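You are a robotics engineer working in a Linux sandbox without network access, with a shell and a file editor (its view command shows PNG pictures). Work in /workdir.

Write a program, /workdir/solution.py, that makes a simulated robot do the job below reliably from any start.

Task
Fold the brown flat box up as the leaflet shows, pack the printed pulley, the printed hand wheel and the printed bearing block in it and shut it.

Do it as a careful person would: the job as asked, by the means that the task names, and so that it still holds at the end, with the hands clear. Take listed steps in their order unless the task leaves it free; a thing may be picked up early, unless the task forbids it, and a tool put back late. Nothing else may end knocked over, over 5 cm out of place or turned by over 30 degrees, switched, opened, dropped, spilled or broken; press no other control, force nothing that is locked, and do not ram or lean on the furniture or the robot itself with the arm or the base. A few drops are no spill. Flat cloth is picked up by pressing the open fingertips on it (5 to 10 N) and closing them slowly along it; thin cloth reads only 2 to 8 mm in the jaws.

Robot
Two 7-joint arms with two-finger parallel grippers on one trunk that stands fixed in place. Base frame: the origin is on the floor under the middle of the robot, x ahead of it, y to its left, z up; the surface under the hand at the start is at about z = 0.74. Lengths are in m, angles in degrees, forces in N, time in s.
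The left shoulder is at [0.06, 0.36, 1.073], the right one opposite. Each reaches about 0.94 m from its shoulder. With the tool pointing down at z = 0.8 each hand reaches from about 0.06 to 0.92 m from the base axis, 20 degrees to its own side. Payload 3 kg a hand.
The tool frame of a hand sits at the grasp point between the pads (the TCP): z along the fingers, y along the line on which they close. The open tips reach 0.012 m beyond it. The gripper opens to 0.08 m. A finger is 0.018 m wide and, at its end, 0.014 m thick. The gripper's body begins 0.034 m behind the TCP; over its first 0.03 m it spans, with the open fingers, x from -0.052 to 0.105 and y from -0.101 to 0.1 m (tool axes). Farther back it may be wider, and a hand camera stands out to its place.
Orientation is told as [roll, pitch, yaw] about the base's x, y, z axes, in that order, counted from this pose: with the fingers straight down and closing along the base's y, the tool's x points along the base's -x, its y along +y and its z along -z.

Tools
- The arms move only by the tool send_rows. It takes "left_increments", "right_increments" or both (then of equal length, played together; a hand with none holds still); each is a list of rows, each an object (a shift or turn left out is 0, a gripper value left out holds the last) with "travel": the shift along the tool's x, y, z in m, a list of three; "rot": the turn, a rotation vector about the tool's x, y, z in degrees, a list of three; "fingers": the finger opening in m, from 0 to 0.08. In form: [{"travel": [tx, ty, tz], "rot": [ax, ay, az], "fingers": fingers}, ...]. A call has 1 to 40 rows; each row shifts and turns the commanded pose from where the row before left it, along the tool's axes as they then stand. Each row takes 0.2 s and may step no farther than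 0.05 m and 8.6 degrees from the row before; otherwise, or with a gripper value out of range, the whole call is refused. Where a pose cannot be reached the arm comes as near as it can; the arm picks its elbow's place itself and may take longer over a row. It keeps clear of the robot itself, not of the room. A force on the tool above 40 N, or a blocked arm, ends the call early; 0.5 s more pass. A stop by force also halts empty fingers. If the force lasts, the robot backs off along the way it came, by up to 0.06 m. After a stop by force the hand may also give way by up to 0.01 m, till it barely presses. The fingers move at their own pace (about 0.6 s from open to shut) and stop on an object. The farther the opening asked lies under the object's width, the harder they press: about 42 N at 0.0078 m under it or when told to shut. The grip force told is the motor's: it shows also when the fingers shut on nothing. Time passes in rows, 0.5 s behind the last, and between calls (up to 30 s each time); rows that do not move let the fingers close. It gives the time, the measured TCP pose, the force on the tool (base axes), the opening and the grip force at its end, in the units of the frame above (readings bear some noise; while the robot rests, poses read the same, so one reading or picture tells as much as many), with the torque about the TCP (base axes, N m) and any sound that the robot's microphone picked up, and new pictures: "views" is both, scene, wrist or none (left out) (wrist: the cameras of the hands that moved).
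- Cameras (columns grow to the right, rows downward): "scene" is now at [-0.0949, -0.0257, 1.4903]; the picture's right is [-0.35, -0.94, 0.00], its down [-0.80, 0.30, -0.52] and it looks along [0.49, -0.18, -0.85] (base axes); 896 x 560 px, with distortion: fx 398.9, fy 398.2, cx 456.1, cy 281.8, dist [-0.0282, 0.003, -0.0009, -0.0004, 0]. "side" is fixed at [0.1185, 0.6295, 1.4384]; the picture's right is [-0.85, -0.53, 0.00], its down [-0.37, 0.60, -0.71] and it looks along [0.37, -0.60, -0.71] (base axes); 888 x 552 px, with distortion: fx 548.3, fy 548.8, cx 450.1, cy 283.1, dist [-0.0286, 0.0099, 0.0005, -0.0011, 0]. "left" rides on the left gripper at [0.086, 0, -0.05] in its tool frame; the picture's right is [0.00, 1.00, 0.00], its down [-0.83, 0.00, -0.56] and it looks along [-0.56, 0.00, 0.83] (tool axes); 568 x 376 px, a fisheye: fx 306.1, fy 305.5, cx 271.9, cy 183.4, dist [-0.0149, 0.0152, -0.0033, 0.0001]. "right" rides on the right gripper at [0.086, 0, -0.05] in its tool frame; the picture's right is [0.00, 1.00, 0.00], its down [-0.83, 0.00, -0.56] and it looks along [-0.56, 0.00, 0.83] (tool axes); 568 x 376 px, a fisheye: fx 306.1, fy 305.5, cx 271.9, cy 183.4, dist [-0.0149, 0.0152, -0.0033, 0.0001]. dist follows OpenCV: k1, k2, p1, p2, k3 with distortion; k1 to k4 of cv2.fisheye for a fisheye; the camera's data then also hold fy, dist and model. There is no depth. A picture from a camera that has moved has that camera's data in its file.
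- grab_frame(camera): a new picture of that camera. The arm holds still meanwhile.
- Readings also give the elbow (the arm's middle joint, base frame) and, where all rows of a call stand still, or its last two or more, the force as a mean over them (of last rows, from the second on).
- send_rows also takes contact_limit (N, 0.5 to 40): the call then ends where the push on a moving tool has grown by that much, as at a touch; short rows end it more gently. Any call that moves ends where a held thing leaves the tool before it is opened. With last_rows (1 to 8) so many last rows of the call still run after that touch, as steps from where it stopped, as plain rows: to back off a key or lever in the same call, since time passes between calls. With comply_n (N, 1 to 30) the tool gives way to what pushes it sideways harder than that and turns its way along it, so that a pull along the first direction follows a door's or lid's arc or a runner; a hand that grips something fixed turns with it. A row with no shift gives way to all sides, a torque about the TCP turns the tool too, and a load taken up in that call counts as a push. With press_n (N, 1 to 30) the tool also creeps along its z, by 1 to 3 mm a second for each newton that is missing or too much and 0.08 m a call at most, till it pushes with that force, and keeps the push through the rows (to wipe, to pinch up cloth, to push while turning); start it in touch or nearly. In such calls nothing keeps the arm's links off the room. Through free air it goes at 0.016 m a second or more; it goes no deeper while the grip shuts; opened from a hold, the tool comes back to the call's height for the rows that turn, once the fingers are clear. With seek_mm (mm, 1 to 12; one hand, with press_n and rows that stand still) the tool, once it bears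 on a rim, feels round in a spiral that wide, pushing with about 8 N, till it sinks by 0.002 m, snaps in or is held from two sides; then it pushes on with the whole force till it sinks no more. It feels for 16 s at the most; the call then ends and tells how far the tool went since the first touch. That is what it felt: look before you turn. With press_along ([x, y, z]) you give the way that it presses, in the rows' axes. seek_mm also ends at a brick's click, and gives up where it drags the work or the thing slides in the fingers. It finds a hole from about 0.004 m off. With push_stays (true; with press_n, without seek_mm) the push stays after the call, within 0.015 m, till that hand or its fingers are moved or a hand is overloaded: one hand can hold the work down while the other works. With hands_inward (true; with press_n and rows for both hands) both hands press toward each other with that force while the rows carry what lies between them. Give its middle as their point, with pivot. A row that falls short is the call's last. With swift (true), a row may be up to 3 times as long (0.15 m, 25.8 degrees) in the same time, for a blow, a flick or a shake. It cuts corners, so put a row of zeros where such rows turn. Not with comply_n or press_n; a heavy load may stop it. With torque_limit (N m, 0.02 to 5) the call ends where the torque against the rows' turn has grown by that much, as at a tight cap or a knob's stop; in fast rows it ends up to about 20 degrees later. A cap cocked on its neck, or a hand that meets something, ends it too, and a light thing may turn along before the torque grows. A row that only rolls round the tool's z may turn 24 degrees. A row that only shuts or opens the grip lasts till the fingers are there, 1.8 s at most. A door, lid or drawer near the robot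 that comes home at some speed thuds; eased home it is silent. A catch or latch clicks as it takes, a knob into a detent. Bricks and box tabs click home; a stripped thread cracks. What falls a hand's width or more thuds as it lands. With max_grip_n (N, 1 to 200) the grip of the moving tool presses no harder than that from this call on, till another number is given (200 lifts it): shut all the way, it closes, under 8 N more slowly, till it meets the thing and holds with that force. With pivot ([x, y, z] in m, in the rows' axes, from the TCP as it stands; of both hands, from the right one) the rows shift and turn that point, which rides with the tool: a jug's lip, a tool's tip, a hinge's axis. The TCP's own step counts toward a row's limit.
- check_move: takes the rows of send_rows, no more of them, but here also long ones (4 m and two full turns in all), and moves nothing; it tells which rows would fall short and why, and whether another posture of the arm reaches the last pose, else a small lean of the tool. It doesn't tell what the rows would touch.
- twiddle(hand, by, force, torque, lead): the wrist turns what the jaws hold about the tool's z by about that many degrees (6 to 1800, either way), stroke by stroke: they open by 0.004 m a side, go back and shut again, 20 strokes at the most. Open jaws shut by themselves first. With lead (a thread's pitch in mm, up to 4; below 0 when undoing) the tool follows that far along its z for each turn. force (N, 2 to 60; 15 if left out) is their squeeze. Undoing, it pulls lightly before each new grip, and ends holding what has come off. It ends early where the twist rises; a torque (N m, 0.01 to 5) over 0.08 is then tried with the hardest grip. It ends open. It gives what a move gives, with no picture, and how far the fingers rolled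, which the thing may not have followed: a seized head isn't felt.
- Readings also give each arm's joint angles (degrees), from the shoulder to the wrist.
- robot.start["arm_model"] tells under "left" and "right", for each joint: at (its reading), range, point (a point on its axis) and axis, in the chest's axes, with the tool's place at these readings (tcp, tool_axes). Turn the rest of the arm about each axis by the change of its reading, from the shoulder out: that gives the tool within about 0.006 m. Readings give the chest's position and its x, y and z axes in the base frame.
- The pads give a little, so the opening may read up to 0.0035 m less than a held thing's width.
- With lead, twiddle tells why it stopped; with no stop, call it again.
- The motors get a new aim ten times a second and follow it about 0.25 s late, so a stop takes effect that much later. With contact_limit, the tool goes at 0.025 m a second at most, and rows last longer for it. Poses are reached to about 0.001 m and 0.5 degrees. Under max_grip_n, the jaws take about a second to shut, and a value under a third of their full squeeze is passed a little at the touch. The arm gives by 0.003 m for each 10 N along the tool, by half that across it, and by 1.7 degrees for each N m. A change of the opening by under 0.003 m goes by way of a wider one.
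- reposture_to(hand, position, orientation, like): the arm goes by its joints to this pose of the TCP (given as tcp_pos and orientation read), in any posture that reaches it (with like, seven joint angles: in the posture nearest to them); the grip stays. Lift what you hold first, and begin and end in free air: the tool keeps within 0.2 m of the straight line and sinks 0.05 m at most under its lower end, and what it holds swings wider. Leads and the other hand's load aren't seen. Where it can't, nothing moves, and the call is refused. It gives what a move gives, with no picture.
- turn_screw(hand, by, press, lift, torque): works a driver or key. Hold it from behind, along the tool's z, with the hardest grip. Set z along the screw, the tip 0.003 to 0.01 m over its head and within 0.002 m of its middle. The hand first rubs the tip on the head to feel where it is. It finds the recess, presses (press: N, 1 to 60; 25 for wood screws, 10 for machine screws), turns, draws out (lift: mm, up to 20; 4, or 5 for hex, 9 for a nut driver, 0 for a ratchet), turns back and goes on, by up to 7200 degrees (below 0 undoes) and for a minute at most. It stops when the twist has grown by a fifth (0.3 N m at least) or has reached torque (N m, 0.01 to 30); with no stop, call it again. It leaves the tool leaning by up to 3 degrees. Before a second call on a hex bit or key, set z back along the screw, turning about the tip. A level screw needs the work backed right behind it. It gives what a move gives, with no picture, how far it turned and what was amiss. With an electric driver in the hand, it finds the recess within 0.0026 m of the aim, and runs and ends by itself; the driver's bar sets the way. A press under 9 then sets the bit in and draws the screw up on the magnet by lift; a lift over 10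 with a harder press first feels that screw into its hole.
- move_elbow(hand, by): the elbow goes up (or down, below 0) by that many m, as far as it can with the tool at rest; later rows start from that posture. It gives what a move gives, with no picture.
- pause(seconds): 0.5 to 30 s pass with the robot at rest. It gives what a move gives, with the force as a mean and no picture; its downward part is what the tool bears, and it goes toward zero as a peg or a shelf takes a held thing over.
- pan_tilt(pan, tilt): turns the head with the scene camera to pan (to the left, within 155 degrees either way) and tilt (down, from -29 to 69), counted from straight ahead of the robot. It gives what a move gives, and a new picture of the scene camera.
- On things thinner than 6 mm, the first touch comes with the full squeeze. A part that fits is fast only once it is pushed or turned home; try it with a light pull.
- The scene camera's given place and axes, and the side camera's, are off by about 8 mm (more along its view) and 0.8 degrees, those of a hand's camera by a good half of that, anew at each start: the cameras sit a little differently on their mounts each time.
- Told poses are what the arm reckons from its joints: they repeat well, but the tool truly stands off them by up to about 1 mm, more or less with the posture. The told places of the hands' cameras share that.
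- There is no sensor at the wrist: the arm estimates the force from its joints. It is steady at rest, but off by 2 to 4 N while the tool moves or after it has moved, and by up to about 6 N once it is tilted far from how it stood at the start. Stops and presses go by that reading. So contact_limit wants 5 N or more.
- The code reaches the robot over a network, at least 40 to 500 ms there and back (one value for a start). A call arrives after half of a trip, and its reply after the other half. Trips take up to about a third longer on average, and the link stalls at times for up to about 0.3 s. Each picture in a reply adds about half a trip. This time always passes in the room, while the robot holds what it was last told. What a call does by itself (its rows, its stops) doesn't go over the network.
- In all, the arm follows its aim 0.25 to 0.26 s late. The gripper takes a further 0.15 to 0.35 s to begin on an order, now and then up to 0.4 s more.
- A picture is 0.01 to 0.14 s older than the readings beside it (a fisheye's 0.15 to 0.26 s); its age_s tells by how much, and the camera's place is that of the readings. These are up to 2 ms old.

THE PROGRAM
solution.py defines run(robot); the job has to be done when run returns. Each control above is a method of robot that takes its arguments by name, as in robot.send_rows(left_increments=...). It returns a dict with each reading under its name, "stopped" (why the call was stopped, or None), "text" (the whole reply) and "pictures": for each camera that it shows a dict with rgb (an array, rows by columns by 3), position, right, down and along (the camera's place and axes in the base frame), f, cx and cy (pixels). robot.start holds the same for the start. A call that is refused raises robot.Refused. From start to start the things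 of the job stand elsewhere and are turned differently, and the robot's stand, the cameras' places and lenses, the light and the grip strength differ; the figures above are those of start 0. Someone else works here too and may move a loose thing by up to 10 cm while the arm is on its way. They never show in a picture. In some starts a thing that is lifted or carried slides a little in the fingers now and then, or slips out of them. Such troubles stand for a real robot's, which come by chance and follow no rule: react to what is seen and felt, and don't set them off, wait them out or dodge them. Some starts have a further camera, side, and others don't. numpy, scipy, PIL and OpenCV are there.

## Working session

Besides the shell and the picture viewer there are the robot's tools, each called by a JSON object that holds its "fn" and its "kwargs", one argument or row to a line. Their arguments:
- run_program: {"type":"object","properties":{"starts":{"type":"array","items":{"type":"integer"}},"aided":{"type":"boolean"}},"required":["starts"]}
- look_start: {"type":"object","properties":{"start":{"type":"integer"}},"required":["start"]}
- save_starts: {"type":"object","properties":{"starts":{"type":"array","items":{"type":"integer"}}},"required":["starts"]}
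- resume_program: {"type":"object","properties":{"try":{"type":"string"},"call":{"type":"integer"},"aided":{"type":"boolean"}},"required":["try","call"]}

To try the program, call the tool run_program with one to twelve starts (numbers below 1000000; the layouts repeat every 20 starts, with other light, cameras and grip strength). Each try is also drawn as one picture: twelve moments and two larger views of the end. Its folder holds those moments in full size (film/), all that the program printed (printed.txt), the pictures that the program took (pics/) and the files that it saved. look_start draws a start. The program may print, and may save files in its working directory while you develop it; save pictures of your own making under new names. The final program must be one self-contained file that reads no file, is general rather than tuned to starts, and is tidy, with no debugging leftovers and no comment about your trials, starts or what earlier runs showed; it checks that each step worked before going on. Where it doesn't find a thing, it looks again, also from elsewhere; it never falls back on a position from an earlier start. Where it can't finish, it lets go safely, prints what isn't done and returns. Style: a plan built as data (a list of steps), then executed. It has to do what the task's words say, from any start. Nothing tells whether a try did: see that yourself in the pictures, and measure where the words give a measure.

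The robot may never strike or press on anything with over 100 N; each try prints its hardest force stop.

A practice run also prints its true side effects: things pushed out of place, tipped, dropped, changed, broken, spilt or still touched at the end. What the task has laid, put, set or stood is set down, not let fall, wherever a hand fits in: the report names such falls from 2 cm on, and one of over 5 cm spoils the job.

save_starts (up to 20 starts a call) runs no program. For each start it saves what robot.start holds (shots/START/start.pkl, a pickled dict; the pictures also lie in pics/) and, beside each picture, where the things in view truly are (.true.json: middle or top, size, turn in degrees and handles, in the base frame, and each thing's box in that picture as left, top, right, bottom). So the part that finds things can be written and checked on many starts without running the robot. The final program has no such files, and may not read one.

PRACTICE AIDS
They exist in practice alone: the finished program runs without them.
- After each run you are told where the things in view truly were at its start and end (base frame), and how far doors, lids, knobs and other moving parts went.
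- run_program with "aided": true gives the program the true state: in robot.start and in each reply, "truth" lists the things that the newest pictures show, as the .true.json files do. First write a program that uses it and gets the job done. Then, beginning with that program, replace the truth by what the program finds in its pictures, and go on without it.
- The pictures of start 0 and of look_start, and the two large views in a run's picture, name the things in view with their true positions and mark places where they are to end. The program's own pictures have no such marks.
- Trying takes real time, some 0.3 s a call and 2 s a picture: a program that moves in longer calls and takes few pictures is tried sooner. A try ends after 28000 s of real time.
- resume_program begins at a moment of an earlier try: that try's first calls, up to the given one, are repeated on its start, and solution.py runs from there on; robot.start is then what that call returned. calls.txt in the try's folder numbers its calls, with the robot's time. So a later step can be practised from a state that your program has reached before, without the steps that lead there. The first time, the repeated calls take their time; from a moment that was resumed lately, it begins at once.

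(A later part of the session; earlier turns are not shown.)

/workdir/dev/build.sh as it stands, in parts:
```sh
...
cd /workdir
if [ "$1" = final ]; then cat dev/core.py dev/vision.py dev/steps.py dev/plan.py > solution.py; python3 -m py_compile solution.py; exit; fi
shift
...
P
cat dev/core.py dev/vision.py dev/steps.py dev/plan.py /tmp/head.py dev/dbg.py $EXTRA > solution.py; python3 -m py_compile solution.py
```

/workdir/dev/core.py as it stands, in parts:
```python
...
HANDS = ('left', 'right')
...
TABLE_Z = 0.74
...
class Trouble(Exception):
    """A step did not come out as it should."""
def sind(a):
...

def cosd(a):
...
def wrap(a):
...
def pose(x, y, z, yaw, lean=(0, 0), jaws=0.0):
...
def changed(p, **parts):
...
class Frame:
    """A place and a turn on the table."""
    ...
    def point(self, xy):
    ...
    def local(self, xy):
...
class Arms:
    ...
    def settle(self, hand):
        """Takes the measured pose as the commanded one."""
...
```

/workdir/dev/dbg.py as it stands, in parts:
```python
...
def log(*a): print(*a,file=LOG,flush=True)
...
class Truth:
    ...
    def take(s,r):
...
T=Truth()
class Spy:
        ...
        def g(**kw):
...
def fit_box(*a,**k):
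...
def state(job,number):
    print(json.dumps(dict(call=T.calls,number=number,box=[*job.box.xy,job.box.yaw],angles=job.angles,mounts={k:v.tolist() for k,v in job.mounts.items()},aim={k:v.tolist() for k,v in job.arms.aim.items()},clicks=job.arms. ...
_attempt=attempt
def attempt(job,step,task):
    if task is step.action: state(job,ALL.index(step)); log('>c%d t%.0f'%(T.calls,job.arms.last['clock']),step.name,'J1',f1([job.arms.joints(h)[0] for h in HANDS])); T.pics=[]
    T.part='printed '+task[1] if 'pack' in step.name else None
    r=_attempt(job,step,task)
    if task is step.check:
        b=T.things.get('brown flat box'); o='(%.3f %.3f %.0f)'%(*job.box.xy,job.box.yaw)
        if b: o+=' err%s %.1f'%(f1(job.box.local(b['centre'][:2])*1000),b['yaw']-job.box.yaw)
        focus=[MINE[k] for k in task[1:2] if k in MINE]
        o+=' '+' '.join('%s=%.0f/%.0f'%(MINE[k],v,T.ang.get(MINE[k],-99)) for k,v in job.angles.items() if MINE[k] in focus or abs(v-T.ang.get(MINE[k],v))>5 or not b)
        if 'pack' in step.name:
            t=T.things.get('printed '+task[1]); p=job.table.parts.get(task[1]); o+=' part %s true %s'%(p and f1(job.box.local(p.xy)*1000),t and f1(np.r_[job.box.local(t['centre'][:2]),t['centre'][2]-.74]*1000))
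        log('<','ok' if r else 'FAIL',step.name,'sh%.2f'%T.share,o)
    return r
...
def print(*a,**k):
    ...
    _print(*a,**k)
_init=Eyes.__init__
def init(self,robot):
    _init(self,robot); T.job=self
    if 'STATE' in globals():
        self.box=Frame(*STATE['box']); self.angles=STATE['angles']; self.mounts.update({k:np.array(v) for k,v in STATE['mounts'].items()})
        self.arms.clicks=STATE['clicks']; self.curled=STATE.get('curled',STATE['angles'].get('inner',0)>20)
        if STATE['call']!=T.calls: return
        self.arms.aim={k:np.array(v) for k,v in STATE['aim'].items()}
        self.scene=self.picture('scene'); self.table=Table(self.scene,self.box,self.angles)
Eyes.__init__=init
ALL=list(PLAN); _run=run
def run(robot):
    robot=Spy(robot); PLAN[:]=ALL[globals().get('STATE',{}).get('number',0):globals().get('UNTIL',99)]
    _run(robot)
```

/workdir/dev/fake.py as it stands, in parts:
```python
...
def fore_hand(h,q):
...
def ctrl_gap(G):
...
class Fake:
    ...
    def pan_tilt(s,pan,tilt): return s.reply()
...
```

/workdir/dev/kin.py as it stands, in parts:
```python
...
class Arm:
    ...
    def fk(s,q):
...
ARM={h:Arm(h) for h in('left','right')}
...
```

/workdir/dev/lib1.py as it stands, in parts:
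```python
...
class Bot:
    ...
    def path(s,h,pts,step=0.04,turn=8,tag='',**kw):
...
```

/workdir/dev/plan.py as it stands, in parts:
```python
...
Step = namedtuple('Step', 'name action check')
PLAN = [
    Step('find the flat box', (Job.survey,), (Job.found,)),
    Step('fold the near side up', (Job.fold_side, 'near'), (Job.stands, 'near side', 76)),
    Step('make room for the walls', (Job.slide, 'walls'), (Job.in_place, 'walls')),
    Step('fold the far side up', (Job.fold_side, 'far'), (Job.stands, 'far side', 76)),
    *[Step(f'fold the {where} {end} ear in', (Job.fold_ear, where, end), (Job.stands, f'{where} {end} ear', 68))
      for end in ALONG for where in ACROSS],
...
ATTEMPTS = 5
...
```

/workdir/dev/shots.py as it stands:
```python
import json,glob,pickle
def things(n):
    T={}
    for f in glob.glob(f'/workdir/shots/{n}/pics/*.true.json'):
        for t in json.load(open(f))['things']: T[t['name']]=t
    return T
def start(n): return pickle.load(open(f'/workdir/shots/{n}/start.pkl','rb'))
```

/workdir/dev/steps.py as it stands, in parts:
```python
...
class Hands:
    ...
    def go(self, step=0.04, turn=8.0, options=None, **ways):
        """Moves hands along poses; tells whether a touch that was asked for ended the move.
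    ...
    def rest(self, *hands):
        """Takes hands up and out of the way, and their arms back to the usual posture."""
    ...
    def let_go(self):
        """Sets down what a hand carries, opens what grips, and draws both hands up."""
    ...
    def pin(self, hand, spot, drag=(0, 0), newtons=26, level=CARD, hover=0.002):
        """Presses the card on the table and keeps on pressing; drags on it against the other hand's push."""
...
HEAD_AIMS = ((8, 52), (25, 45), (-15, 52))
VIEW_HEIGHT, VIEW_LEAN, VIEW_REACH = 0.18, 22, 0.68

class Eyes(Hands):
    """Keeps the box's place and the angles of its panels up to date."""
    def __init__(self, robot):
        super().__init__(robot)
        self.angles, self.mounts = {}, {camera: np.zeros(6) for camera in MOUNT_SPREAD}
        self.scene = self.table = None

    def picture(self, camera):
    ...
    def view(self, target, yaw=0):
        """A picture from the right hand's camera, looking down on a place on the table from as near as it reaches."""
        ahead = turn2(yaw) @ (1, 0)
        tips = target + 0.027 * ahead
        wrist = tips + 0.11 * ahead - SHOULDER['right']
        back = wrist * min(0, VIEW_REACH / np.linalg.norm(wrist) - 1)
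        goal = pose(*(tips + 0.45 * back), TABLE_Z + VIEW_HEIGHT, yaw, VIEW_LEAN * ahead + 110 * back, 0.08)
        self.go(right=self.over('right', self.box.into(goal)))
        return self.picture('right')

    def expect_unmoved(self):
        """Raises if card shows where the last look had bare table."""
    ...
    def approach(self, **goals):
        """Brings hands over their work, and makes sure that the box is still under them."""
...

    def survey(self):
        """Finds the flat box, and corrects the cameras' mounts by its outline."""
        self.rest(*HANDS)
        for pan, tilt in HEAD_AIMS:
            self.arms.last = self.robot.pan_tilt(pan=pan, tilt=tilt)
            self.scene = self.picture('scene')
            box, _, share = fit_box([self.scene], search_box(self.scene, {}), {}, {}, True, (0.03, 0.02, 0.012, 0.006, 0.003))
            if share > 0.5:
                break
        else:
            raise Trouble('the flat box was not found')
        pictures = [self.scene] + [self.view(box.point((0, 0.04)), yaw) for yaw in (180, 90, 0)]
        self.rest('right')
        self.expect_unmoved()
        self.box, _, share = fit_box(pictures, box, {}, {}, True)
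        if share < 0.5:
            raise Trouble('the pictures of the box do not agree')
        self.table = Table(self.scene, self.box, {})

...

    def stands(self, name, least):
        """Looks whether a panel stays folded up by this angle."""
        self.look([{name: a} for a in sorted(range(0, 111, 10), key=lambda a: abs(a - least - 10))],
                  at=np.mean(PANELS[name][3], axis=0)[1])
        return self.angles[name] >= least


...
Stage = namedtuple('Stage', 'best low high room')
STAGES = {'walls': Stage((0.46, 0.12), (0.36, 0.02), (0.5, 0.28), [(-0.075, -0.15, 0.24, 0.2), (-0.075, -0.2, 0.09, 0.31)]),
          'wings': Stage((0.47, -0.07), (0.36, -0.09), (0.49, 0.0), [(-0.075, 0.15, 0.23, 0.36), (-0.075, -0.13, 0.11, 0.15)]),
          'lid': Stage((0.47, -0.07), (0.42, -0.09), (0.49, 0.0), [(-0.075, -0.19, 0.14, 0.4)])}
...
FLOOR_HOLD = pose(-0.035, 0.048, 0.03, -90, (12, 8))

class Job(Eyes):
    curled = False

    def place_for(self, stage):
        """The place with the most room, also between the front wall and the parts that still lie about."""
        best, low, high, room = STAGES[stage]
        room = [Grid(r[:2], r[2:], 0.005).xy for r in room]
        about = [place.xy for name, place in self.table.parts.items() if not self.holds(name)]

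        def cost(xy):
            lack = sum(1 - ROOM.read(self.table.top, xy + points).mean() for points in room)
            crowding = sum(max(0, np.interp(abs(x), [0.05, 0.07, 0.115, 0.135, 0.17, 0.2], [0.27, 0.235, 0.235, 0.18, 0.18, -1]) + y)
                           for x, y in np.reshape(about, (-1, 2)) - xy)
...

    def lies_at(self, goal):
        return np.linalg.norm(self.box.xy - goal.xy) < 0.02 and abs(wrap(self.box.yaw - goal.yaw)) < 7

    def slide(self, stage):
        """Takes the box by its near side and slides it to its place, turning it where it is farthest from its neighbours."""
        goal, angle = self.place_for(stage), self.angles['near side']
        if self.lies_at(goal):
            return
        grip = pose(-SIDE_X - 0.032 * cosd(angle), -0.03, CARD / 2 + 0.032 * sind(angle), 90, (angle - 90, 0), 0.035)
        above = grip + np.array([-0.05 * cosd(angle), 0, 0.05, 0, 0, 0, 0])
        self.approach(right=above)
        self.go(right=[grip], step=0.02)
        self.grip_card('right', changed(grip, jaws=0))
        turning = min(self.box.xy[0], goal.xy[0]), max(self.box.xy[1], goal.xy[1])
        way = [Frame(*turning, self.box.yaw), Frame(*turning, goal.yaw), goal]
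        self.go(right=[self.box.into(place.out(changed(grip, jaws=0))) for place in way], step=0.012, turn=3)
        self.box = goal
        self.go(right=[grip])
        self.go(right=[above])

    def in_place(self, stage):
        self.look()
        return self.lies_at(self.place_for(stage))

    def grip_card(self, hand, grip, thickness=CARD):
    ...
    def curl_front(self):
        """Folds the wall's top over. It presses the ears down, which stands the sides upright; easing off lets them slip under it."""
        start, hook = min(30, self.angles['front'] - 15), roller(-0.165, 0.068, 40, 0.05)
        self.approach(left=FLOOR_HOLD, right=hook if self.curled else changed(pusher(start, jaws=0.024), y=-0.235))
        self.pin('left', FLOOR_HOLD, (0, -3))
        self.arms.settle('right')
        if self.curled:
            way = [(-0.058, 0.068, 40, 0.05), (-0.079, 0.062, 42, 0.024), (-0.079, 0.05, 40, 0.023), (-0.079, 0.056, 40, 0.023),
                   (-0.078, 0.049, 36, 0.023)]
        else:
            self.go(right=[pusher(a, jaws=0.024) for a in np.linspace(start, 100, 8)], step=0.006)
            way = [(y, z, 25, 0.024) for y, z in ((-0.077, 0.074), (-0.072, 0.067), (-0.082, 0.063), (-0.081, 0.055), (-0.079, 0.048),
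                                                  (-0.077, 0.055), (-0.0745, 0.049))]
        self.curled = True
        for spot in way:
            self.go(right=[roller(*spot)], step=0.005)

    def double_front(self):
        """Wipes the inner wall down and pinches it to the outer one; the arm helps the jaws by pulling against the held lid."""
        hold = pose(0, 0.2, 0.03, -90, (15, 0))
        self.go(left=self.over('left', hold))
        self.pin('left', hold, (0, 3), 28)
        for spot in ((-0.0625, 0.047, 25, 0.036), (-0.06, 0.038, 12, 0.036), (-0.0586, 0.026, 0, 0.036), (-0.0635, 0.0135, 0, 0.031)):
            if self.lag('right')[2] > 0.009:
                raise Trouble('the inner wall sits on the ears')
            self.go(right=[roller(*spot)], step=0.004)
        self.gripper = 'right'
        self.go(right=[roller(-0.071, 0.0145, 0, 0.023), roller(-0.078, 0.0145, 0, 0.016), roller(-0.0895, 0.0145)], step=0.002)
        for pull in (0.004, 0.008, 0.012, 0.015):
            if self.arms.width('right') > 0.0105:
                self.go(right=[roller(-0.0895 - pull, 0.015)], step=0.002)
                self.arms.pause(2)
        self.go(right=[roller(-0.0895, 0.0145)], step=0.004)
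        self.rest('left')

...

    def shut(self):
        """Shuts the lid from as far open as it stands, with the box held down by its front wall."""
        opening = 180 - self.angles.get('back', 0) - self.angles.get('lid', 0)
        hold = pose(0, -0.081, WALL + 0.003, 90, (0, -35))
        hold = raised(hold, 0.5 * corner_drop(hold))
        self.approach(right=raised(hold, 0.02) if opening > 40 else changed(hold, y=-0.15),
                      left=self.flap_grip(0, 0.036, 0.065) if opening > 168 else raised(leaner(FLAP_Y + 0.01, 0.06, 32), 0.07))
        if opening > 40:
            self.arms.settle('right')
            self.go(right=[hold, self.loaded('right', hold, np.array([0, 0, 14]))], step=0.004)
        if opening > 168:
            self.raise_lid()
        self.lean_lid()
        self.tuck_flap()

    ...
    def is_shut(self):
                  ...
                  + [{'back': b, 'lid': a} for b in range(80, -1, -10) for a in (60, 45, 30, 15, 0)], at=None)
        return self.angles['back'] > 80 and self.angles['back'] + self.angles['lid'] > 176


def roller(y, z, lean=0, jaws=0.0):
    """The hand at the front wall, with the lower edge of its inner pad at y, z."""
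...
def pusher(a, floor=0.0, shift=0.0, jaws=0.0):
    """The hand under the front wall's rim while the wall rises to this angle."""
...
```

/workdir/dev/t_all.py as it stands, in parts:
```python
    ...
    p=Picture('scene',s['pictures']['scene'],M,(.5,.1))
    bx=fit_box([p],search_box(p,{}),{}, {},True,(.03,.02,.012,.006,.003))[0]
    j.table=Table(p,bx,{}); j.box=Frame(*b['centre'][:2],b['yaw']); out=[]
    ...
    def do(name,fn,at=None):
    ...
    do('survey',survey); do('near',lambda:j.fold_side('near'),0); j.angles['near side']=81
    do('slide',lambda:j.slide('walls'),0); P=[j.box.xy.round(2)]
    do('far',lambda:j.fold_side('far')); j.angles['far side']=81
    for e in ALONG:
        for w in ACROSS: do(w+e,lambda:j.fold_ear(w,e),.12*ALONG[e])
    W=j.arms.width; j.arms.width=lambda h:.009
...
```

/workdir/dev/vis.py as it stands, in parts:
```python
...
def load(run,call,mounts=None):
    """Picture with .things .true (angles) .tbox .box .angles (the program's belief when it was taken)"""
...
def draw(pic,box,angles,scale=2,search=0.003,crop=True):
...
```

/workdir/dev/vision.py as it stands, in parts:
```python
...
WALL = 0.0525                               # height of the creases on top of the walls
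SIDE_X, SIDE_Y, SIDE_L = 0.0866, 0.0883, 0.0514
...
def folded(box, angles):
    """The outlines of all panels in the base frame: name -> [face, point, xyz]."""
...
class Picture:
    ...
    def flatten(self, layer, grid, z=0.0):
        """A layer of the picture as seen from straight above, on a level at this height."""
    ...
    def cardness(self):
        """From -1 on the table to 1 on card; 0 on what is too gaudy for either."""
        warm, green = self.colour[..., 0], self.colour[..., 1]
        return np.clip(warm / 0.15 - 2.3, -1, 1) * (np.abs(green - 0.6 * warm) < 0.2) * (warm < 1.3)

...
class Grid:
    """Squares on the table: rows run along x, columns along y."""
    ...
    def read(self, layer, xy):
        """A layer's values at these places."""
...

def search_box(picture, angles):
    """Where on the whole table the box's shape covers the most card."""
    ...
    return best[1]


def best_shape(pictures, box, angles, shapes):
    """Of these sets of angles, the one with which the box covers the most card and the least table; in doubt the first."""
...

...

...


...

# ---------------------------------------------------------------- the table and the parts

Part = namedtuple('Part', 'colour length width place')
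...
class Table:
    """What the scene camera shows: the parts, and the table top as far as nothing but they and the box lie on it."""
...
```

```bash
cd /workdir; cat > /tmp/seg.py <<'P'
import sys; sys.path.insert(0,'/workdir/dev')
from fake import *
def segs(h,q):
    p,R,P,A=ARM[h].fk(np.array(q,float)); z=R[:,2]
    return {'up':(P[1],P[3]),'fore':(P[3],P[4]),'wr':(P[4],p-.2*z),'hand':(p-.2*z,p-.04*z)}
def sd(a,b):
    t=np.linspace(0,1,21)[:,None]; A=a[0]+t*(a[1]-a[0]); B=b[0]+t*(b[1]-b[0]); D=np.linalg.norm(A[:,None]-B[None],axis=2); i,j=np.unravel_index(D.argmin(),D.shape); return D.min(),i/20,j/20
def show(l,r):
    L,Rr=segs('left',l),segs('right',r)
    o=sorted((sd(a,b),k,m) for k,a in L.items() for m,b in Rr.items())[:4]
    print(' '.join('L%s@%.1f-R%s@%.1f %.0f'%(k,d[1],m,d[2],d[0]*1000) for d,k,m in o),'f%.0f'%(1000*ctrl_gap({'left':fore_hand('left',np.array(l,float)),'right':fore_hand('right',np.array(r,float))})))
if __name__=='__main__':
    show([-29.9, 15.9, 5.5, 148.9, 8.8, 33.7, -117.8],[23.6, 79.3, 82.6, 85.7, -82.8, 84.1, -131.8])
    show([-27.9, 18.9, 3.7, 143.2, 8.4, 36.5, -117.0],[26.9, 82.1, 83.8, 77.9, -86.1, 86.2, -166.4])
    show([-53.6, 1.5, 37.6, 132.9, -1.2, 46.1, -105.1],[45.1, 48.5, 31.4, 84.5, -6.0, 26.0, 65.4])
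    show([-57.0, 1.3, 41.1, 133.3, -1.0, 45.5, -105.0],[44.8, 48.5, 31.9, 85.3, -6.9, 25.0, 65.3])
P
python3 /tmp/seg.py; for s in 47 48 43 40 22; do echo $s; python3 - <<P
import re
t=open('/workdir/runs/054_start$s/text.txt').read(); L=open('/workdir/runs/054_start$s/log.txt').read()
for m in re.finditer(r'^>c(\d+) t\d+ fold the (near back|near front|far front) ear',L,re.M):
    c=int(m.group(1)); o=m.group(2)
    for k in (c,c+1,c+2):
        b=re.search(r'^-- %d \w+ \n(.*?)(?=^-- )'%k,t,re.S|re.M).group(1); j=re.search(r'right_joint angles: (.*)',b)
        if j: o+=' '+str([round(x) for x in eval(j.group(1))]).replace(',','')
    print(o)
P
done
```

```text
Lup@0.2-Rhand@0.0 172 Lup@0.2-Rwr@1.0 172 Lfore@0.6-Rhand@0.0 184 Lfore@0.6-Rwr@1.0 184 f36
Lfore@0.6-Rhand@0.0 174 Lfore@0.6-Rwr@1.0 174 Lup@0.3-Rhand@0.0 182 Lup@0.3-Rwr@1.0 182 f43
Lfore@0.8-Rhand@0.0 211 Lfore@0.8-Rwr@1.0 211 Lwr@0.0-Rhand@0.1 234 Lwr@0.0-Rwr@1.0 235 f85
Lfore@0.8-Rhand@0.0 213 Lfore@0.8-Rwr@1.0 213 Lwr@0.0-Rhand@0.1 236 Lwr@0.0-Rwr@1.0 236 f87
47
near front [-4 -1 11 136 0 46 -83] [29 15 35 133 -16 35 -15] [31 16 28 142 -31 24 -8]
far front [-26 -2 34 136 1 45 -84] [16 33 36 110 -26 46 -23] [-11 56 63 110 -56 58 -195]
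near back [-25 -2 32 136 1 45 -84] [38 42 40 97 -32 53 0] [24 79 83 86 -83 84 -132]
near back [-19 -2 26 136 1 45 -84] [39 42 39 97 -32 52 1] [24 78 81 85 -82 83 -141]
near back [-21 -2 28 136 1 45 -84] [39 42 39 97 -32 53 1] [24 81 84 84 -84 86 -144]
near back [-10 -1 16 136 1 46 -84] [43 40 34 97 -26 51 -3] [24 81 83 84 -84 85 -145]
near back [-17 -2 24 136 1 46 -83] [40 42 37 96 -30 52 0] [24 79 82 84 -82 84 -140]
48
near front [-1 -1 8 136 0 46 -83] [32 18 30 129 -15 36 -18] [33 18 24 138 -28 25 -13]
far front [-21 -2 28 136 1 45 -84] [18 37 34 103 -27 49 -24] [-7 57 60 104 -56 58 -198]
near back [-25 -2 32 136 1 45 -84] [39 45 38 91 -32 55 -2] [27 82 84 78 -86 86 -166]
near back [-16 -2 23 136 1 45 -84] [41 44 36 92 -30 54 -3] [29 77 71 78 -78 76 -171]
43
near front [0 -1 7 136 0 45 -83] [29 14 30 134 -12 34 -22] [31 15 23 143 -30 21 -14]
far front [-21 -2 28 136 1 46 -84] [15 34 34 106 -25 48 -28] [10 38 34 108 -24 46 -38]
near back [-3 -1 10 136 0 46 -83] [44 37 27 99 -21 50 -9] [34 57 49 88 -55 58 -175]
40
near front [-24 -1 31 136 2 45 -84] [4 14 52 140 -21 33 -16] [6 16 45 147 -39 23 -8]
far front [-26 -2 33 136 1 45 -83] [11 30 36 114 -24 44 -29] [5 34 36 116 -25 42 -38]
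near back [-3 -1 10 136 0 45 -83] [42 33 29 106 -21 46 -8] [29 55 51 94 -54 56 -174]
22
near front [4 -1 3 136 0 45 -84] [27 11 23 138 -8 32 -34] [28 13 17 147 -24 18 -27]
far front [-19 -2 26 136 1 46 -83] [10 33 32 107 -24 47 -36] [6 38 31 108 -23 46 -47]
near back [-3 -1 10 136 0 45 -83] [38 32 27 107 -19 46 -15] [24 52 49 98 -55 54 -178]
```

```bash
cd /workdir; cat dev/vis.py; ls runs/054_start43/*.png | sed -n '25,60p' | xargs -n1 basename | tr '\n' ' '; python3 -c "
import pickle;d=pickle.load(open('runs/054_start43/v241_scene.pkl','rb'));print(d[2],d[4],d[5])"
```

```text
"""offline helpers"""
import sys,pickle,glob,json,time; sys.path.insert(0,'/workdir/dev')
exec(''.join(open('/workdir/dev/'+f).read() for f in('core.py','vision.py','steps.py')))
from shots import *
from montage import montage
MINE={'far side':'Rs','near side':'Ls','far back ear':'Rbe','near back ear':'Lbe','far front ear':'Rfe','near front ear':'Lfe','front':'fw','top':'top','inner':'in','back':'bw','lid':'lid','flap':'flap','far wing':'Rw','near wing':'Lw'}
def load(run,call,mounts=None):
    """Picture with .things .true (angles) .tbox .box .angles (the program's belief when it was taken)"""
    f=glob.glob('/workdir/runs/%03d_*/v%03d_*.pkl'%(run,call))[0]; d,th,ang,M,box,angles=pickle.load(open(f,'rb')); cam=f[:-4].split('_')[-1]
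    d['rgb']=cv2.imread(f[:-4]+'.png')[...,::-1].copy()
    around=(.5,.1) if cam=='scene' else (np.array(d['position'])+.06*np.array(d['along']))[:2]
    p=Picture(cam,d,mounts or M,around); p.things=th; p.true={k:ang.get(v,0) for k,v in MINE.items()}; p.box=Frame(*box); p.angles=angles
    b=th.get('brown flat box'); p.tbox=b and Frame(*b['centre'][:2],b['yaw']); return p
def draw(pic,box,angles,scale=2,search=0.003,crop=True):
    im=cv2.resize(pic.data['rgb'][...,::-1],None,fx=scale,fy=scale,interpolation=cv2.INTER_CUBIC); rims=folded(box,angles)
    for r in rims.values():
        for u in pic.project(r[1]): cv2.circle(im,tuple(np.round((u+.5)*scale-.5).astype(int)),0,(255,0,0),-1)
    idx,n,e,_=pic.edges(rims,search); P=np.concatenate(list(rims.values()),1); u=pic.project(P[idx]); d=e-(u*n).sum(1)
    for q,dd in zip(u+n*d[:,None],d): cv2.circle(im,tuple(np.round((q+.5)*scale-.5).astype(int)),1,(0,255,0) if abs(dd)<1.2 else (0,0,255),-1)
    if crop:
        a=pic.project(P[0]); lo=np.maximum(a.min(0)-25,0)*scale; hi=(a.max(0)+25)*scale; im=im[int(lo[1]):int(hi[1]),int(lo[0]):int(hi[0])]
    return im
def new_mounts(): return {'scene':np.zeros(6),'right':np.zeros(6),'left':np.zeros(6)}
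def fm(m): return '[%s | %s]'%(' '.join('%.1f'%x for x in m[:3]*1000),' '.join('%.2f'%x for x in np.degrees(m[3:])))
v181_scene.png v194_scene.png v197_right.png v200_scene.png v221_scene.png v224_right.png v227_scene.png v243_scene.png v246_right.png v250_scene.png v269_scene.png v272_right.png v275_scene.png v282_scene.png v285_right.png v289_scene.png v310_scene.png v313_right.png v318_scene.png v326_scene.png v329_right.png Traceback (most recent call last):
  File "<string>", line 2, in <module>
    import pickle;d=pickle.load(open('runs/054_start43/v241_scene.pkl','rb'));print(d[2],d[4],d[5])
                                ~~~~^^^^^^^^^^^^^^^^^^^^^^^^^^^^^^^^^^^^^^^^
FileNotFoundError: [Errno 2] No such file or directory: 'runs/054_start43/v241_scene.pkl'
```

```bash
cd /workdir; sed -i "s#f=glob.glob('/workdir/runs/%03d_\*/v%03d_\*.pkl'%(run,call))\[0\]#f=glob.glob('/workdir/runs/%s*/v%03d_*.pkl'%(run if isinstance(run,str) else '%03d_'%run,call))[0]#" dev/vis.py; cat > /tmp/l1.py <<'P'
exec(open('/workdir/dev/vis.py').read())
rolled=[{'front': f, 'top': t, 'inner': i} for t, i in ((90, 90), (50, 0), (25, 0), (50, 40)) for f in range(90, -1, -10)]
ims=[]
for c in (243,269):
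    p=load('054_start43',c); box=p.box
    for searched in (False,True):
        shape=best_shape([p],box,p.angles,rolled)
        if searched: box=search_box(p,{**p.angles,**shape}); print('searched',p.tbox.local(box.xy).round(3),box.yaw)
        box,_,share=fit_box([p],box,{**p.angles,**shape},{},searches=(0.03,0.02,0.012,0.006))
        print(c,shape,p.tbox.local(box.xy).round(3),round(box.yaw-p.tbox.yaw,1),round(share,2))
    ims.append(draw(p,p.tbox,p.true,3))
h=max(i.shape[0] for i in ims); cv2.imwrite('/workdir/dev/m0.png',np.hstack([np.pad(i,((0,h-i.shape[0]),(0,4),(0,0))) for i in ims]))
P
python3 /tmp/l1.py
```

```text
243 {'front': 90, 'top': 90, 'inner': 90} [-0.001 -0.036] -0.6 0.49
searched [0.03 0.23] -180.0
243 {'front': 90, 'top': 90, 'inner': 90} [0.044 0.226] -188.4 0.19
269 {'front': 90, 'top': 90, 'inner': 90} [ 0.    -0.035] 0.0 0.52
searched [0.034 0.228] -180.0
269 {'front': 90, 'top': 90, 'inner': 90} [0.052 0.224] -190.1 0.16
```

View /workdir/dev/m0.png

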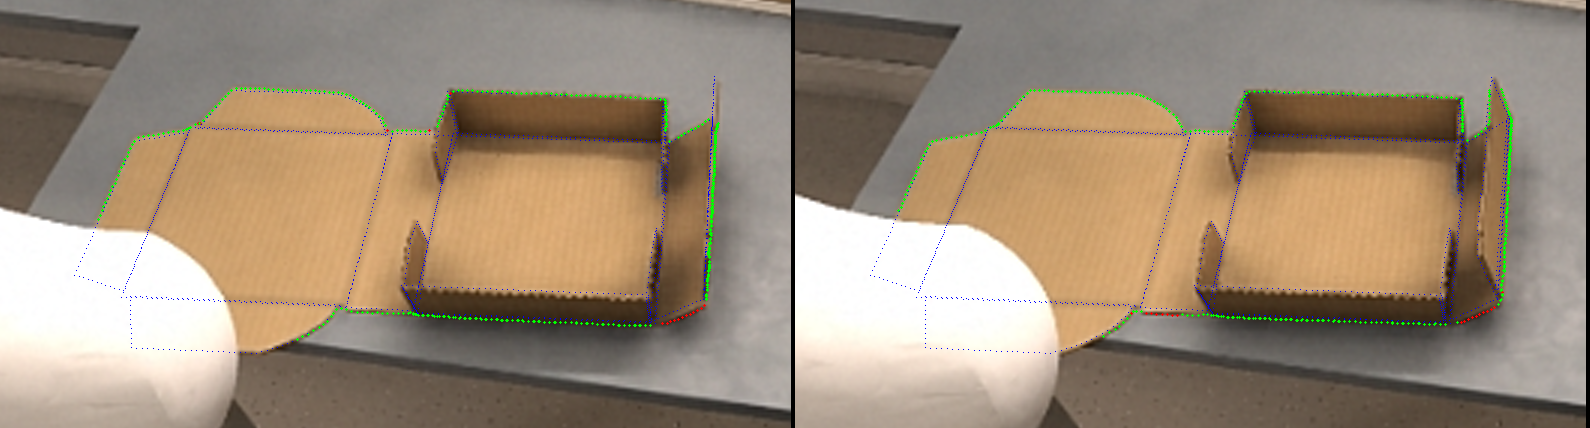

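```bash
cd /workdir; cp dev/vision.py dev/vision_v4.py; python3 - <<'P'
s=open('dev/vision.py').read()
a=s.index("def search_box("); b=s.index("def best_shape(")
s=s[:a]+'''def search_box(picture, near, reach, turn, angles, shapes):
    """The place and the shape with which the box covers the most card and the least table, within a reach and a turn of `near`."""
    size, half, best = 0.006, 70, (-np.inf, None, None)
    span = (half + round(reach / size)) * size
    grid = Grid(near.xy - span, near.xy + span + size / 2, size)
    card = np.nan_to_num(picture.flatten(picture.cardness(), grid))
    eye = np.array(picture.data['position']) - (0, 0, TABLE_Z)
    for rank, shape in enumerate(shapes):
        for yaw in near.yaw + np.arange(-turn, turn + 1, 5):
            mask = np.zeros((2 * half + 1,) * 2, np.uint8)
            for rim in folded(Frame(*near.xy, yaw), {**angles, **shape}).values():
                shadow = eye[:2] + (rim[0, :, :2] - eye[:2]) * eye[2] / (eye[2] + TABLE_Z - rim[0, :, 2:])
                cv2.fillPoly(mask, [np.round((shadow - near.xy)[:, ::-1] / size + half).astype(np.int32)], 1)
            weights = 2.0 * mask - cv2.dilate(mask, np.ones((7, 7), np.uint8))
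            _, score, _, (column, row) = cv2.minMaxLoc(cv2.matchTemplate(card, weights.astype(np.float32), cv2.TM_CCORR))
            if score - 0.3 * rank > best[0]:
                best = score - 0.3 * rank, Frame(*grid.xy[row + half, column + half], yaw), shape
    return best[1:]


'''+s[b:]
s=s.replace('''        """From -1 on the table to 1 on card; 0 on what is too gaudy for either."""
        warm, green = self.colour[..., 0], self.colour[..., 1]
        return np.clip(warm / 0.15 - 2.3, -1, 1) * (np.abs(green - 0.6 * warm) < 0.2) * (warm < 1.3)''','''        """From -1 on the table to 1 on card; 0 on what is too gaudy or too white for either."""
        warm, green, bright = np.moveaxis(self.colour, -1, 0)
        return np.clip(warm / 0.15 - 2.3, -1, 1) * ((np.abs(green - 0.6 * warm) < 0.2) & (warm < 1.3) & ((warm > 0.35) | (bright < 0.4)))''')
open('dev/vision.py','w').write(s)
P
cat > /tmp/l2.py <<'P'
exec(open('/workdir/dev/vis.py').read())
import re
rolled=[{'front': f, 'top': t, 'inner': i} for t, i in ((90, 90), (50, 0), (25, 0), (50, 40)) for f in range(90, -1, -10)]
def shapes_for(name):
    m=re.search(r'fold the (.*) (up|in)$',name)
    if m: return [{m.group(1): a} for a in sorted(range(0,111,10),key=lambda a:abs(a-80))]
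    if 'raise the front' in name: return [{'front': f, 'top': t} for t in (0, 25, 50) for f in range(60, -1, -10)]
    if 'roll' in name: return rolled
    if 'shut' in name: return [{'back': 90, 'lid': a, 'flap': 90} for a in (90, 85, 80, 70, 60, 45, 30, 15)]+[{'back': b, 'lid': a} for b in range(80, -1, -10) for a in (60, 45, 30, 15, 0)]
    return [{}]
rng=np.random.default_rng(0); E=[]
for run in sys.argv[1:]:
    d=glob.glob('/workdir/runs/%s*'%run)[0]; L=open(d+'/log.txt').read()
    steps=[(int(m.group(1)),m.group(2)) for m in re.finditer(r'^>c(\d+) t\d+ (.*) J1',L,re.M)]+[(9999,'')]
    sc=sorted(int(f.split('/v')[-1][:3]) for f in glob.glob(d+'/v*_scene.pkl'))
    for (c,name),(c2,_) in zip(steps[1:],steps[2:]):
        k=[x for x in sc if c<x<=c2]
        if not k: continue
        p=load(run,k[-1]); t=p.tbox
        if not t: continue
        a=rng.uniform(0,360); near=Frame(*(t.xy+rng.uniform(0,.11)*np.array([cosd(a),sind(a)])),t.yaw+rng.uniform(-20,20)); t0=time.time()
        box,shape=search_box(p,near,.13,25,p.angles,shapes_for(name)); e0=t.local(box.xy)
        box,_,share=fit_box([p],box,{**p.angles,**shape},{n:12 for n in shape},searches=(0.02,0.012,0.006))
        e=t.local(box.xy)*1000; E.append((*e,box.yaw-t.yaw,share,time.time()-t0))
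        bad=max([abs(v-p.true[n]) for n,v in shape.items()]+[0])
        if np.abs(e).max()>5 or abs(box.yaw-t.yaw)>1.5 or share<.6 or bad>25: print(run,k[-1],name[:24],(e0*1000).round(),e.round(),round(box.yaw-t.yaw,1),round(share,2),{n:(v,round(p.true[n])) for n,v in shape.items()})
E=np.array(E); print(len(E),'median',np.median(np.abs(E),0).round(2),'max',np.abs(E).max(0).round(2))
P
python3 /tmp/l2.py 054_start43 054_start48 054_start49 054_start40 054_start22 054_start57 054_start45 053
```

```text
054_start43 114 fold the far side up [3. 4.] [-1. -0.] -0.3 0.81 {'far side': (0, 84)}
054_start48 53 fold the near side up [9. 1.] [-0. -1.] 0.6 0.98 {'near side': (50, 84)}
054_start48 131 fold the near front ear  [ 1. -2.] [-1. -2.] 0.7 0.82 {'near front ear': (0, 89)}
054_start48 164 fold the near back ear i [4. 2.] [-1. -1.] 0.7 0.79 {'near back ear': (80, -1)}
054_start49 155 fold the far front ear i [-7.  3.] [-2.  0.] -0.2 0.75 {'far front ear': (40, 88)}
054_start49 292 roll the front wall over [-1. -4.] [-2. -1.] 0.1 0.6 {'front': (20, 12), 'top': (50, 61), 'inner': (0, 1)}
054_start49 344 roll the front wall over [-6. -4.] [-2.  0.] 0.0 0.63 {'front': (30, 11), 'top': (25, 52), 'inner': (0, 0)}
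054_start40 145 fold the near front ear  [5. 2.] [0. 2.] 0.5 0.77 {'near front ear': (0, 87)}
054_start40 277 roll the front wall over [-3.  7.] [0. 2.] -0.2 0.69 {'front': (90, 89), 'top': (25, 90), 'inner': (0, 90)}
054_start40 521 raise the back wall and  [-10.  -2.] [1. 0.] -0.3 0.7 {'back': (80, 88), 'lid': (15, 94)}
054_start22 112 fold the far side up [5. 1.] [-0.  1.] -0.0 0.88 {'far side': (0, 83)}
054_start22 268 roll the front wall over [-4.  5.] [-0.  2.] -0.2 0.77 {'front': (90, 89), 'top': (25, 89), 'inner': (0, 91)}
054_start57 115 fold the far side up [1. 1.] [-0. -1.] 0.8 0.88 {'far side': (0, 84)}
054_start57 277 roll the front wall over [2. 6.] [ 0. -1.] 0.2 0.77 {'front': (90, 89), 'top': (25, 89), 'inner': (0, 90)}
054_start45 57 fold the near side up [-3.  2.] [-3. -0.] 0.6 0.99 {'near side': (110, 83)}
054_start45 293 roll the front wall over [2. 3.] [-3.  0.] -0.3 0.67 {'front': (80, 89), 'top': (25, 87), 'inner': (0, 92)}
053 471 raise the back wall and  [-0.  8.] [ 0. -2.] -0.2 0.96 {'back': (60, 41), 'lid': (0, 29)}
124 median [0.89 1.02 0.28 0.86 0.22] max [3.83 2.7  1.02 0.99 0.93]
```

```bash
cd /workdir; python3 - <<'P'
s=open('dev/vision.py').read()
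s=s.replace('''# ---------------------------------------------------------------- the table and the parts
''','''def recognise(pictures, box, angles, shapes):
    """Chooses among the shapes and fits the box, from a place that is nearly right; gives what `fit_box` gives."""
    for searches in ((0.012, 0.006), (0.012, 0.006, 0.003, 0.003)):
        shape = best_shape(pictures, box, angles, shapes)
        loose = {**{name: 3 for name, angle in angles.items() if angle}, **dict.fromkeys(shape, 12)}
        box, bent, share = fit_box(pictures, box, {**angles, **shape}, loose, searches=searches)
    return box, bent, share


# ---------------------------------------------------------------- the table and the parts
''')
open('dev/vision.py','w').write(s)

s=open('dev/steps.py').read()
s=s.replace("self.scene = self.table = None","self.scene, self.table, self.head, self.lost = None, None, None, False")
s=s.replace("        tips = target + 0.027 * ahead\n","        tips = np.minimum(target + 0.027 * ahead, VIEW_LIMIT)\n")
s=s.replace("VIEW_HEIGHT, VIEW_LEAN, VIEW_REACH = 0.18, 22, 0.68","VIEW_HEIGHT, VIEW_LEAN, VIEW_REACH, VIEW_LIMIT = 0.18, 22, 0.68, (0.8, 0.32)")
a=s.index("    def survey(self):"); b=s.index("    def stands(self")
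s=s[:a]+'''    def scan(self, near, reach, turn, shapes, calibrate=False):
        """Finds the box with the scene camera, which turns elsewhere if it must."""
        self.rest(*HANDS)
        for aim in sorted(HEAD_AIMS, key=lambda aim: aim != self.head):
            if aim != self.head:
                self.head = aim
                self.arms.take(self.robot.pan_tilt(pan=aim[0], tilt=aim[1]))
            self.scene = self.picture('scene')
            box, shape = search_box(self.scene, near, reach, turn, self.angles, shapes)
            box, _, _ = fit_box([self.scene], box, {**self.angles, **shape}, dict.fromkeys(shape, 12), calibrate, (0.03, 0.02, 0.012, 0.006))
            box, angles, share = recognise([self.scene], box, self.angles, shapes)
            if share > 0.5:
                return box, angles
        raise Trouble('the box was not found')

    def survey(self):
        """Finds the flat box, and corrects the cameras' mounts by its outline."""
        box, _ = self.scan(Frame(0.55, 0.1, 0), 0.5, 180, [{}], calibrate=True)
        box.yaw = wrap(box.yaw)
        pictures = [self.scene] + [self.view(box.point((0, 0.04)), yaw) for yaw in (180, 90, 0)]
        self.rest('right')
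        self.expect_unmoved()
        self.box, _, share = fit_box(pictures, box, {}, {}, True)
        if share < 0.5:
            raise Trouble('the pictures of the box do not agree')
        self.table = Table(self.scene, self.box, {})

    def found(self):
        return self.table is not None

    def look(self, shapes=({},), at=0.0):
        """Looks at the box anew. `shapes` are the angles that the last step may have left, the likeliest first.

        The hand's camera takes a closer look at this place along the box, unless that is None."""
        reach, turn = (0.3, 60) if self.lost else (0.15, 25)
        self.lost = True
        box, angles = self.scan(self.box, reach, turn, shapes)
        if at is not None:
            pictures = [self.scene, self.view(box.point((0, at)))]
            self.rest('right')
            self.expect_unmoved()
            box, angles, share = recognise(pictures, box, self.angles, shapes)
            if share < 0.5:
                raise Trouble('the pictures of the box do not agree')
        self.box, self.angles, self.lost = box, angles, False
        self.table = Table(self.scene, box, angles)

'''+s[b:]
s=s.replace('''STAGES = {'walls': Stage((0.46, 0.12), (0.36, 0.02), (0.5, 0.28), [(-0.075, -0.15, 0.24, 0.2), (-0.075, -0.2, 0.09, 0.31)]),
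''','''STAGES = {'side': Stage((0.46, 0.12), (0.36, 0.02), (0.5, 0.28), [(-0.075, -0.15, 0.24, 0.2), (-0.075, -0.2, 0.09, 0.31)]),
          'ears': Stage((0.46, 0.12), (0.39, 0.02), (0.5, 0.24), [(-0.075, -0.15, 0.17, 0.31), (-0.075, -0.2, 0.09, 0.31)]),
''')
s=s.replace('''class Job(Eyes):
    curled = False
''','''class Job(Eyes):
    def __init__(self, robot):
        super().__init__(robot)
        self.stage, self.goals, self.curled = None, [], False
''')
a=s.index("    def lies_at(self"); b=s.index("        grip = pose(-SIDE_X - 0.032")
s=s[:a]+'''    def lies_at(self, goal, within=0.02, degrees=7):
        return np.linalg.norm(self.box.xy - goal.xy) < within and abs(wrap(self.box.yaw - goal.yaw)) < degrees

    def keep_in_place(self):
        """Slides the box back if it has strayed, unless the lid leans over it."""
        if self.lost:
            raise Trouble('the place of the box is not known')
        if self.goals and not self.lies_at(self.goals[-1], 0.045, 13) and self.opening() > 120:
            self.slide(self.stage)
            self.look()

    def slide(self, stage):
        """Takes the box by its near side and slides it to its place, turning it where it is farthest from its neighbours."""
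        goal, angle = self.place_for(stage), self.angles['near side']
        self.stage, self.goals = stage, self.goals * (stage == self.stage) + [goal]
        if self.lies_at(goal):
            return
'''+s[b:]
s=s.replace('''        self.look()
        return self.lies_at(self.place_for(stage))
''','''        """Whether the box lies where a new look would have it, or where a second look has sent it."""
        self.look()
        return any(map(self.lies_at, [self.place_for(stage)] + self.goals[1:] * (stage == self.stage)))
''')
s=s.replace('''    def shut(self):
''','''    def opening(self):
        return 180 - self.angles.get('back', 0) - self.angles.get('lid', 0)

    def shut(self):
''')
s=s.replace('''        opening = 180 - self.angles.get('back', 0) - self.angles.get('lid', 0)
        hold = pose(0, -0.081, WALL + 0.003, 90, (0, -35))''','''        opening, hold = self.opening(), pose(0, -0.081, WALL + 0.003, 90, (0, -35))''')
s=s.replace("return self.angles['back'] > 80 and self.angles['back'] + self.angles['lid'] > 176","return self.angles['back'] > 80 and self.opening() < 4")
s=s.replace("((90, 90), (50, 0), (25, 0), (50, 40))","((90, 90), (50, 0), (25, 0), (0, 0), (50, 40))")
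a=s.index("        start, hook = min(30"); b=s.index("    def double_front")
s=s[:a]+'''        start, hook = min(30, self.angles['front'] - 15), roller(-0.165, 0.068, 40, 0.05)
        self.approach(left=FLOOR_HOLD, right=hook if self.curled else changed(pusher(start, jaws=0.024), y=-0.235))
        self.pin('left', FLOOR_HOLD, (0, -3))
        self.arms.settle('right')
        if self.curled:
            way = [(-0.058, 0.068, 40, 0.05)]
        else:
            self.go(right=[pusher(a, jaws=0.024) for a in np.linspace(start, 100, 8)], step=0.006)
            way = [(-0.077, 0.074, 28, 0.036), (-0.07, 0.068, 40, 0.046)]
        self.curled = True
        for spot in way + [(-0.079, 0.062, 42, 0.024), (-0.079, 0.05, 40, 0.023), (-0.079, 0.056, 40, 0.023), (-0.078, 0.048, 36, 0.023)]:
            self.go(right=[roller(*spot)], step=0.005)

'''+s[b:]
open('dev/steps.py','w').write(s)

s=open('dev/plan.py').read()
s=s.replace("""Step('make room for the walls', (Job.slide, 'walls'), (Job.in_place, 'walls')),""","""Step('make room for the far side', (Job.slide, 'side'), (Job.in_place, 'side')),""")
s=s.replace("""    *[Step(f'fold the {where} {end} ear""","""    Step('make room for the ears', (Job.slide, 'ears'), (Job.in_place, 'ears')),
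    *[Step(f'fold the {where} {end} ear""")
a=s.index("def attempt("); 
s=s[:a]+'''def attempt(job, step, *tasks):
    """Runs tasks up to the first trouble, after which the hands let go; gives the last one's answer."""
    try:
        return [method(job, *arguments) for method, *arguments in tasks][-1]
    except (Trouble, job.robot.Refused) as trouble:
        print(f'{step.name}: {trouble}')
        job.let_go()


def run(robot):
    job = Job(robot)
    for number, step in enumerate(PLAN):
        for _ in range(ATTEMPTS):
            attempt(job, step, (Job.keep_in_place,), step.action)
            if attempt(job, step, step.check):
                break
        else:
            job.let_go()
            print('Not done:', '; '.join(left.name for left in PLAN[number:]))
            return
    print('The box is folded, packed and shut.')
'''
open('dev/plan.py','w').write(s)

s=open('dev/dbg.py').read()
s=s.replace("def attempt(job,step,task):\n","def attempt(job,step,*tasks):\n    task=tasks[-1]\n").replace("r=_attempt(job,step,task)","r=_attempt(job,step,*tasks)")
s=s.replace("curled=job.curled)","curled=job.curled,stage=job.stage,goals=[[*g.xy,g.yaw] for g in job.goals],head=job.head)")
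s=s.replace("_init=Eyes.__init__","_init=Job.__init__").replace("Eyes.__init__=init","Job.__init__=init")
s=s.replace("        if STATE['call']!=T.calls: return","        self.stage=STATE.get('stage'); self.goals=[Frame(*g) for g in STATE.get('goals',[])]; self.head=tuple(STATE.get('head') or HEAD_AIMS[0])\n        if STATE['call']!=T.calls: return")
s=s.replace("ALL[globals().get('STATE',{}).get('number',0):","ALL[(lambda S:S.get('number',0)+(S.get('number',0)>3 and 'stage' not in S))(globals().get('STATE',{})):")
open('dev/dbg.py','w').write(s)

s=open('dev/t_all.py').read()
s=s.replace("search_box(p,{})","search_box(p,Frame(.55,.1,0),.5,180,{},[{}])[0]").replace("j.slide('walls')","j.slide('side')")
s=s.replace("j.angles['far side']=81\n","j.angles['far side']=81\n    j.box=Frame(*(j.box.xy-(.01,0)),5); do('slideE',lambda:j.slide('ears'),0); P.append(j.box.xy.round(2))\n")
open('dev/t_all.py','w').write(s)
P
cat > /tmp/l3.py <<'P'
exec(open('/tmp/l2.py').read().split("rng=np.random")[0])
rolled[:]=[{'front': f, 'top': t, 'inner': i} for t, i in ((90, 90), (50, 0), (25, 0),(0,0), (50, 40)) for f in range(90, -1, -10)]
rng=np.random.default_rng(0); E=[]
for run in sys.argv[1:]:
    d=glob.glob('/workdir/runs/%s*'%run)[0]; L=open(d+'/log.txt').read()
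    steps=[(int(m.group(1)),m.group(2)) for m in re.finditer(r'^>c(\d+) t\d+ (.*) J1',L,re.M)]+[(9999,'')]
    sc=sorted(int(f.split('/v')[-1][:3]) for f in glob.glob(d+'/v*_scene.pkl')); rc=sorted(int(f.split('/v')[-1][:3]) for f in glob.glob(d+'/v*_right.pkl'))
    for (c,name),(c2,_) in zip(steps[1:],steps[2:]):
        k=[x for x in sc if c<x<=c2]
        if not k: continue
        p=load(run,k[-1]); t=p.tbox; sh=shapes_for(name)
        if not t: continue
        a=rng.uniform(0,360); near=Frame(*(t.xy+rng.uniform(0,.11)*np.array([cosd(a),sind(a)])),t.yaw+rng.uniform(-20,20)); t0=time.time()
        box,shape=search_box(p,near,.15,25,p.angles,sh)
        box,_,_=fit_box([p],box,{**p.angles,**shape},{n:12 for n in shape},searches=(.03,0.02,0.012,0.006))
        box,ang,share=recognise([p],box,p.angles,sh); s1=share
        r=[x for x in rc if k[-1]<x<=c2]
        if r and 'pack' not in name: box,ang,share=recognise([p,load(run,r[0],p.mounts)],box,p.angles,sh)
        e=t.local(box.xy)*1000; E.append((*e,box.yaw-t.yaw,share,time.time()-t0))
        bad=max([abs(ang[n]-p.true[n]) for n in shape]+[0])
        if np.abs(e).max()>4 or abs(box.yaw-t.yaw)>1.2 or min(s1,share)<.62 or bad>10: print(run,k[-1],name[:24],e.round(),round(box.yaw-t.yaw,1),round(s1,2),round(share,2),{n:(round(ang[n]),round(p.true[n])) for n in shape})
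E=np.array(E); print(len(E),'median',np.median(np.abs(E),0).round(2),'max',np.abs(E).max(0).round(2))
P
(python3 /tmp/l3.py 054_start43 054_start48 054_start49 054_start40 > /tmp/a.txt 2>&1 &); python3 /tmp/l3.py  054_start22 054_start57 054_start45 053 054_start47; sleep 10; cat /tmp/a.txt
```

```text
74 median [1.07 0.85 0.39 0.87 0.41] max [3.83 2.84 0.9  0.99 1.42]
054_start43 243 roll the front wall over [-0.  0.] -0.6 0.83 0.82 {'front': (42, 44), 'top': (93, 44), 'inner': (92, 1)}
054_start43 269 roll the front wall over [0. 1.] -0.1 0.8 0.8 {'front': (42, 44), 'top': (87, 58), 'inner': (85, 2)}
054_start43 282 roll the front wall over [1. 0.] -0.4 0.69 0.76 {'front': (19, 18), 'top': (39, 58), 'inner': (21, 1)}
054_start43 326 roll the front wall over [ 1. -0.] 0.1 0.69 0.59 {'front': (8, 11), 'top': (48, 45), 'inner': (0, 0)}
054_start48 254 roll the front wall over [-1. -1.] 0.1 0.78 0.78 {'front': (45, 45), 'top': (98, 42), 'inner': (99, 2)}
054_start48 290 roll the front wall over [-2. -3.] 1.0 0.69 0.69 {'front': (-2, 18), 'top': (71, 57), 'inner': (91, 1)}
054_start49 243 roll the front wall over [-1.  0.] 0.1 0.77 0.69 {'front': (35, 42), 'top': (58, 46), 'inner': (-1, 1)}
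054_start49 268 roll the front wall over [-3.  0.] -0.3 0.71 0.68 {'front': (42, 42), 'top': (88, 60), 'inner': (85, 2)}
054_start49 292 roll the front wall over [-1. -0.] 0.3 0.61 0.61 {'front': (10, 12), 'top': (57, 61), 'inner': (7, 1)}
60 median [0.78 1.   0.29 0.78 0.42] max [2.71 2.94 1.   0.98 1.37]
```

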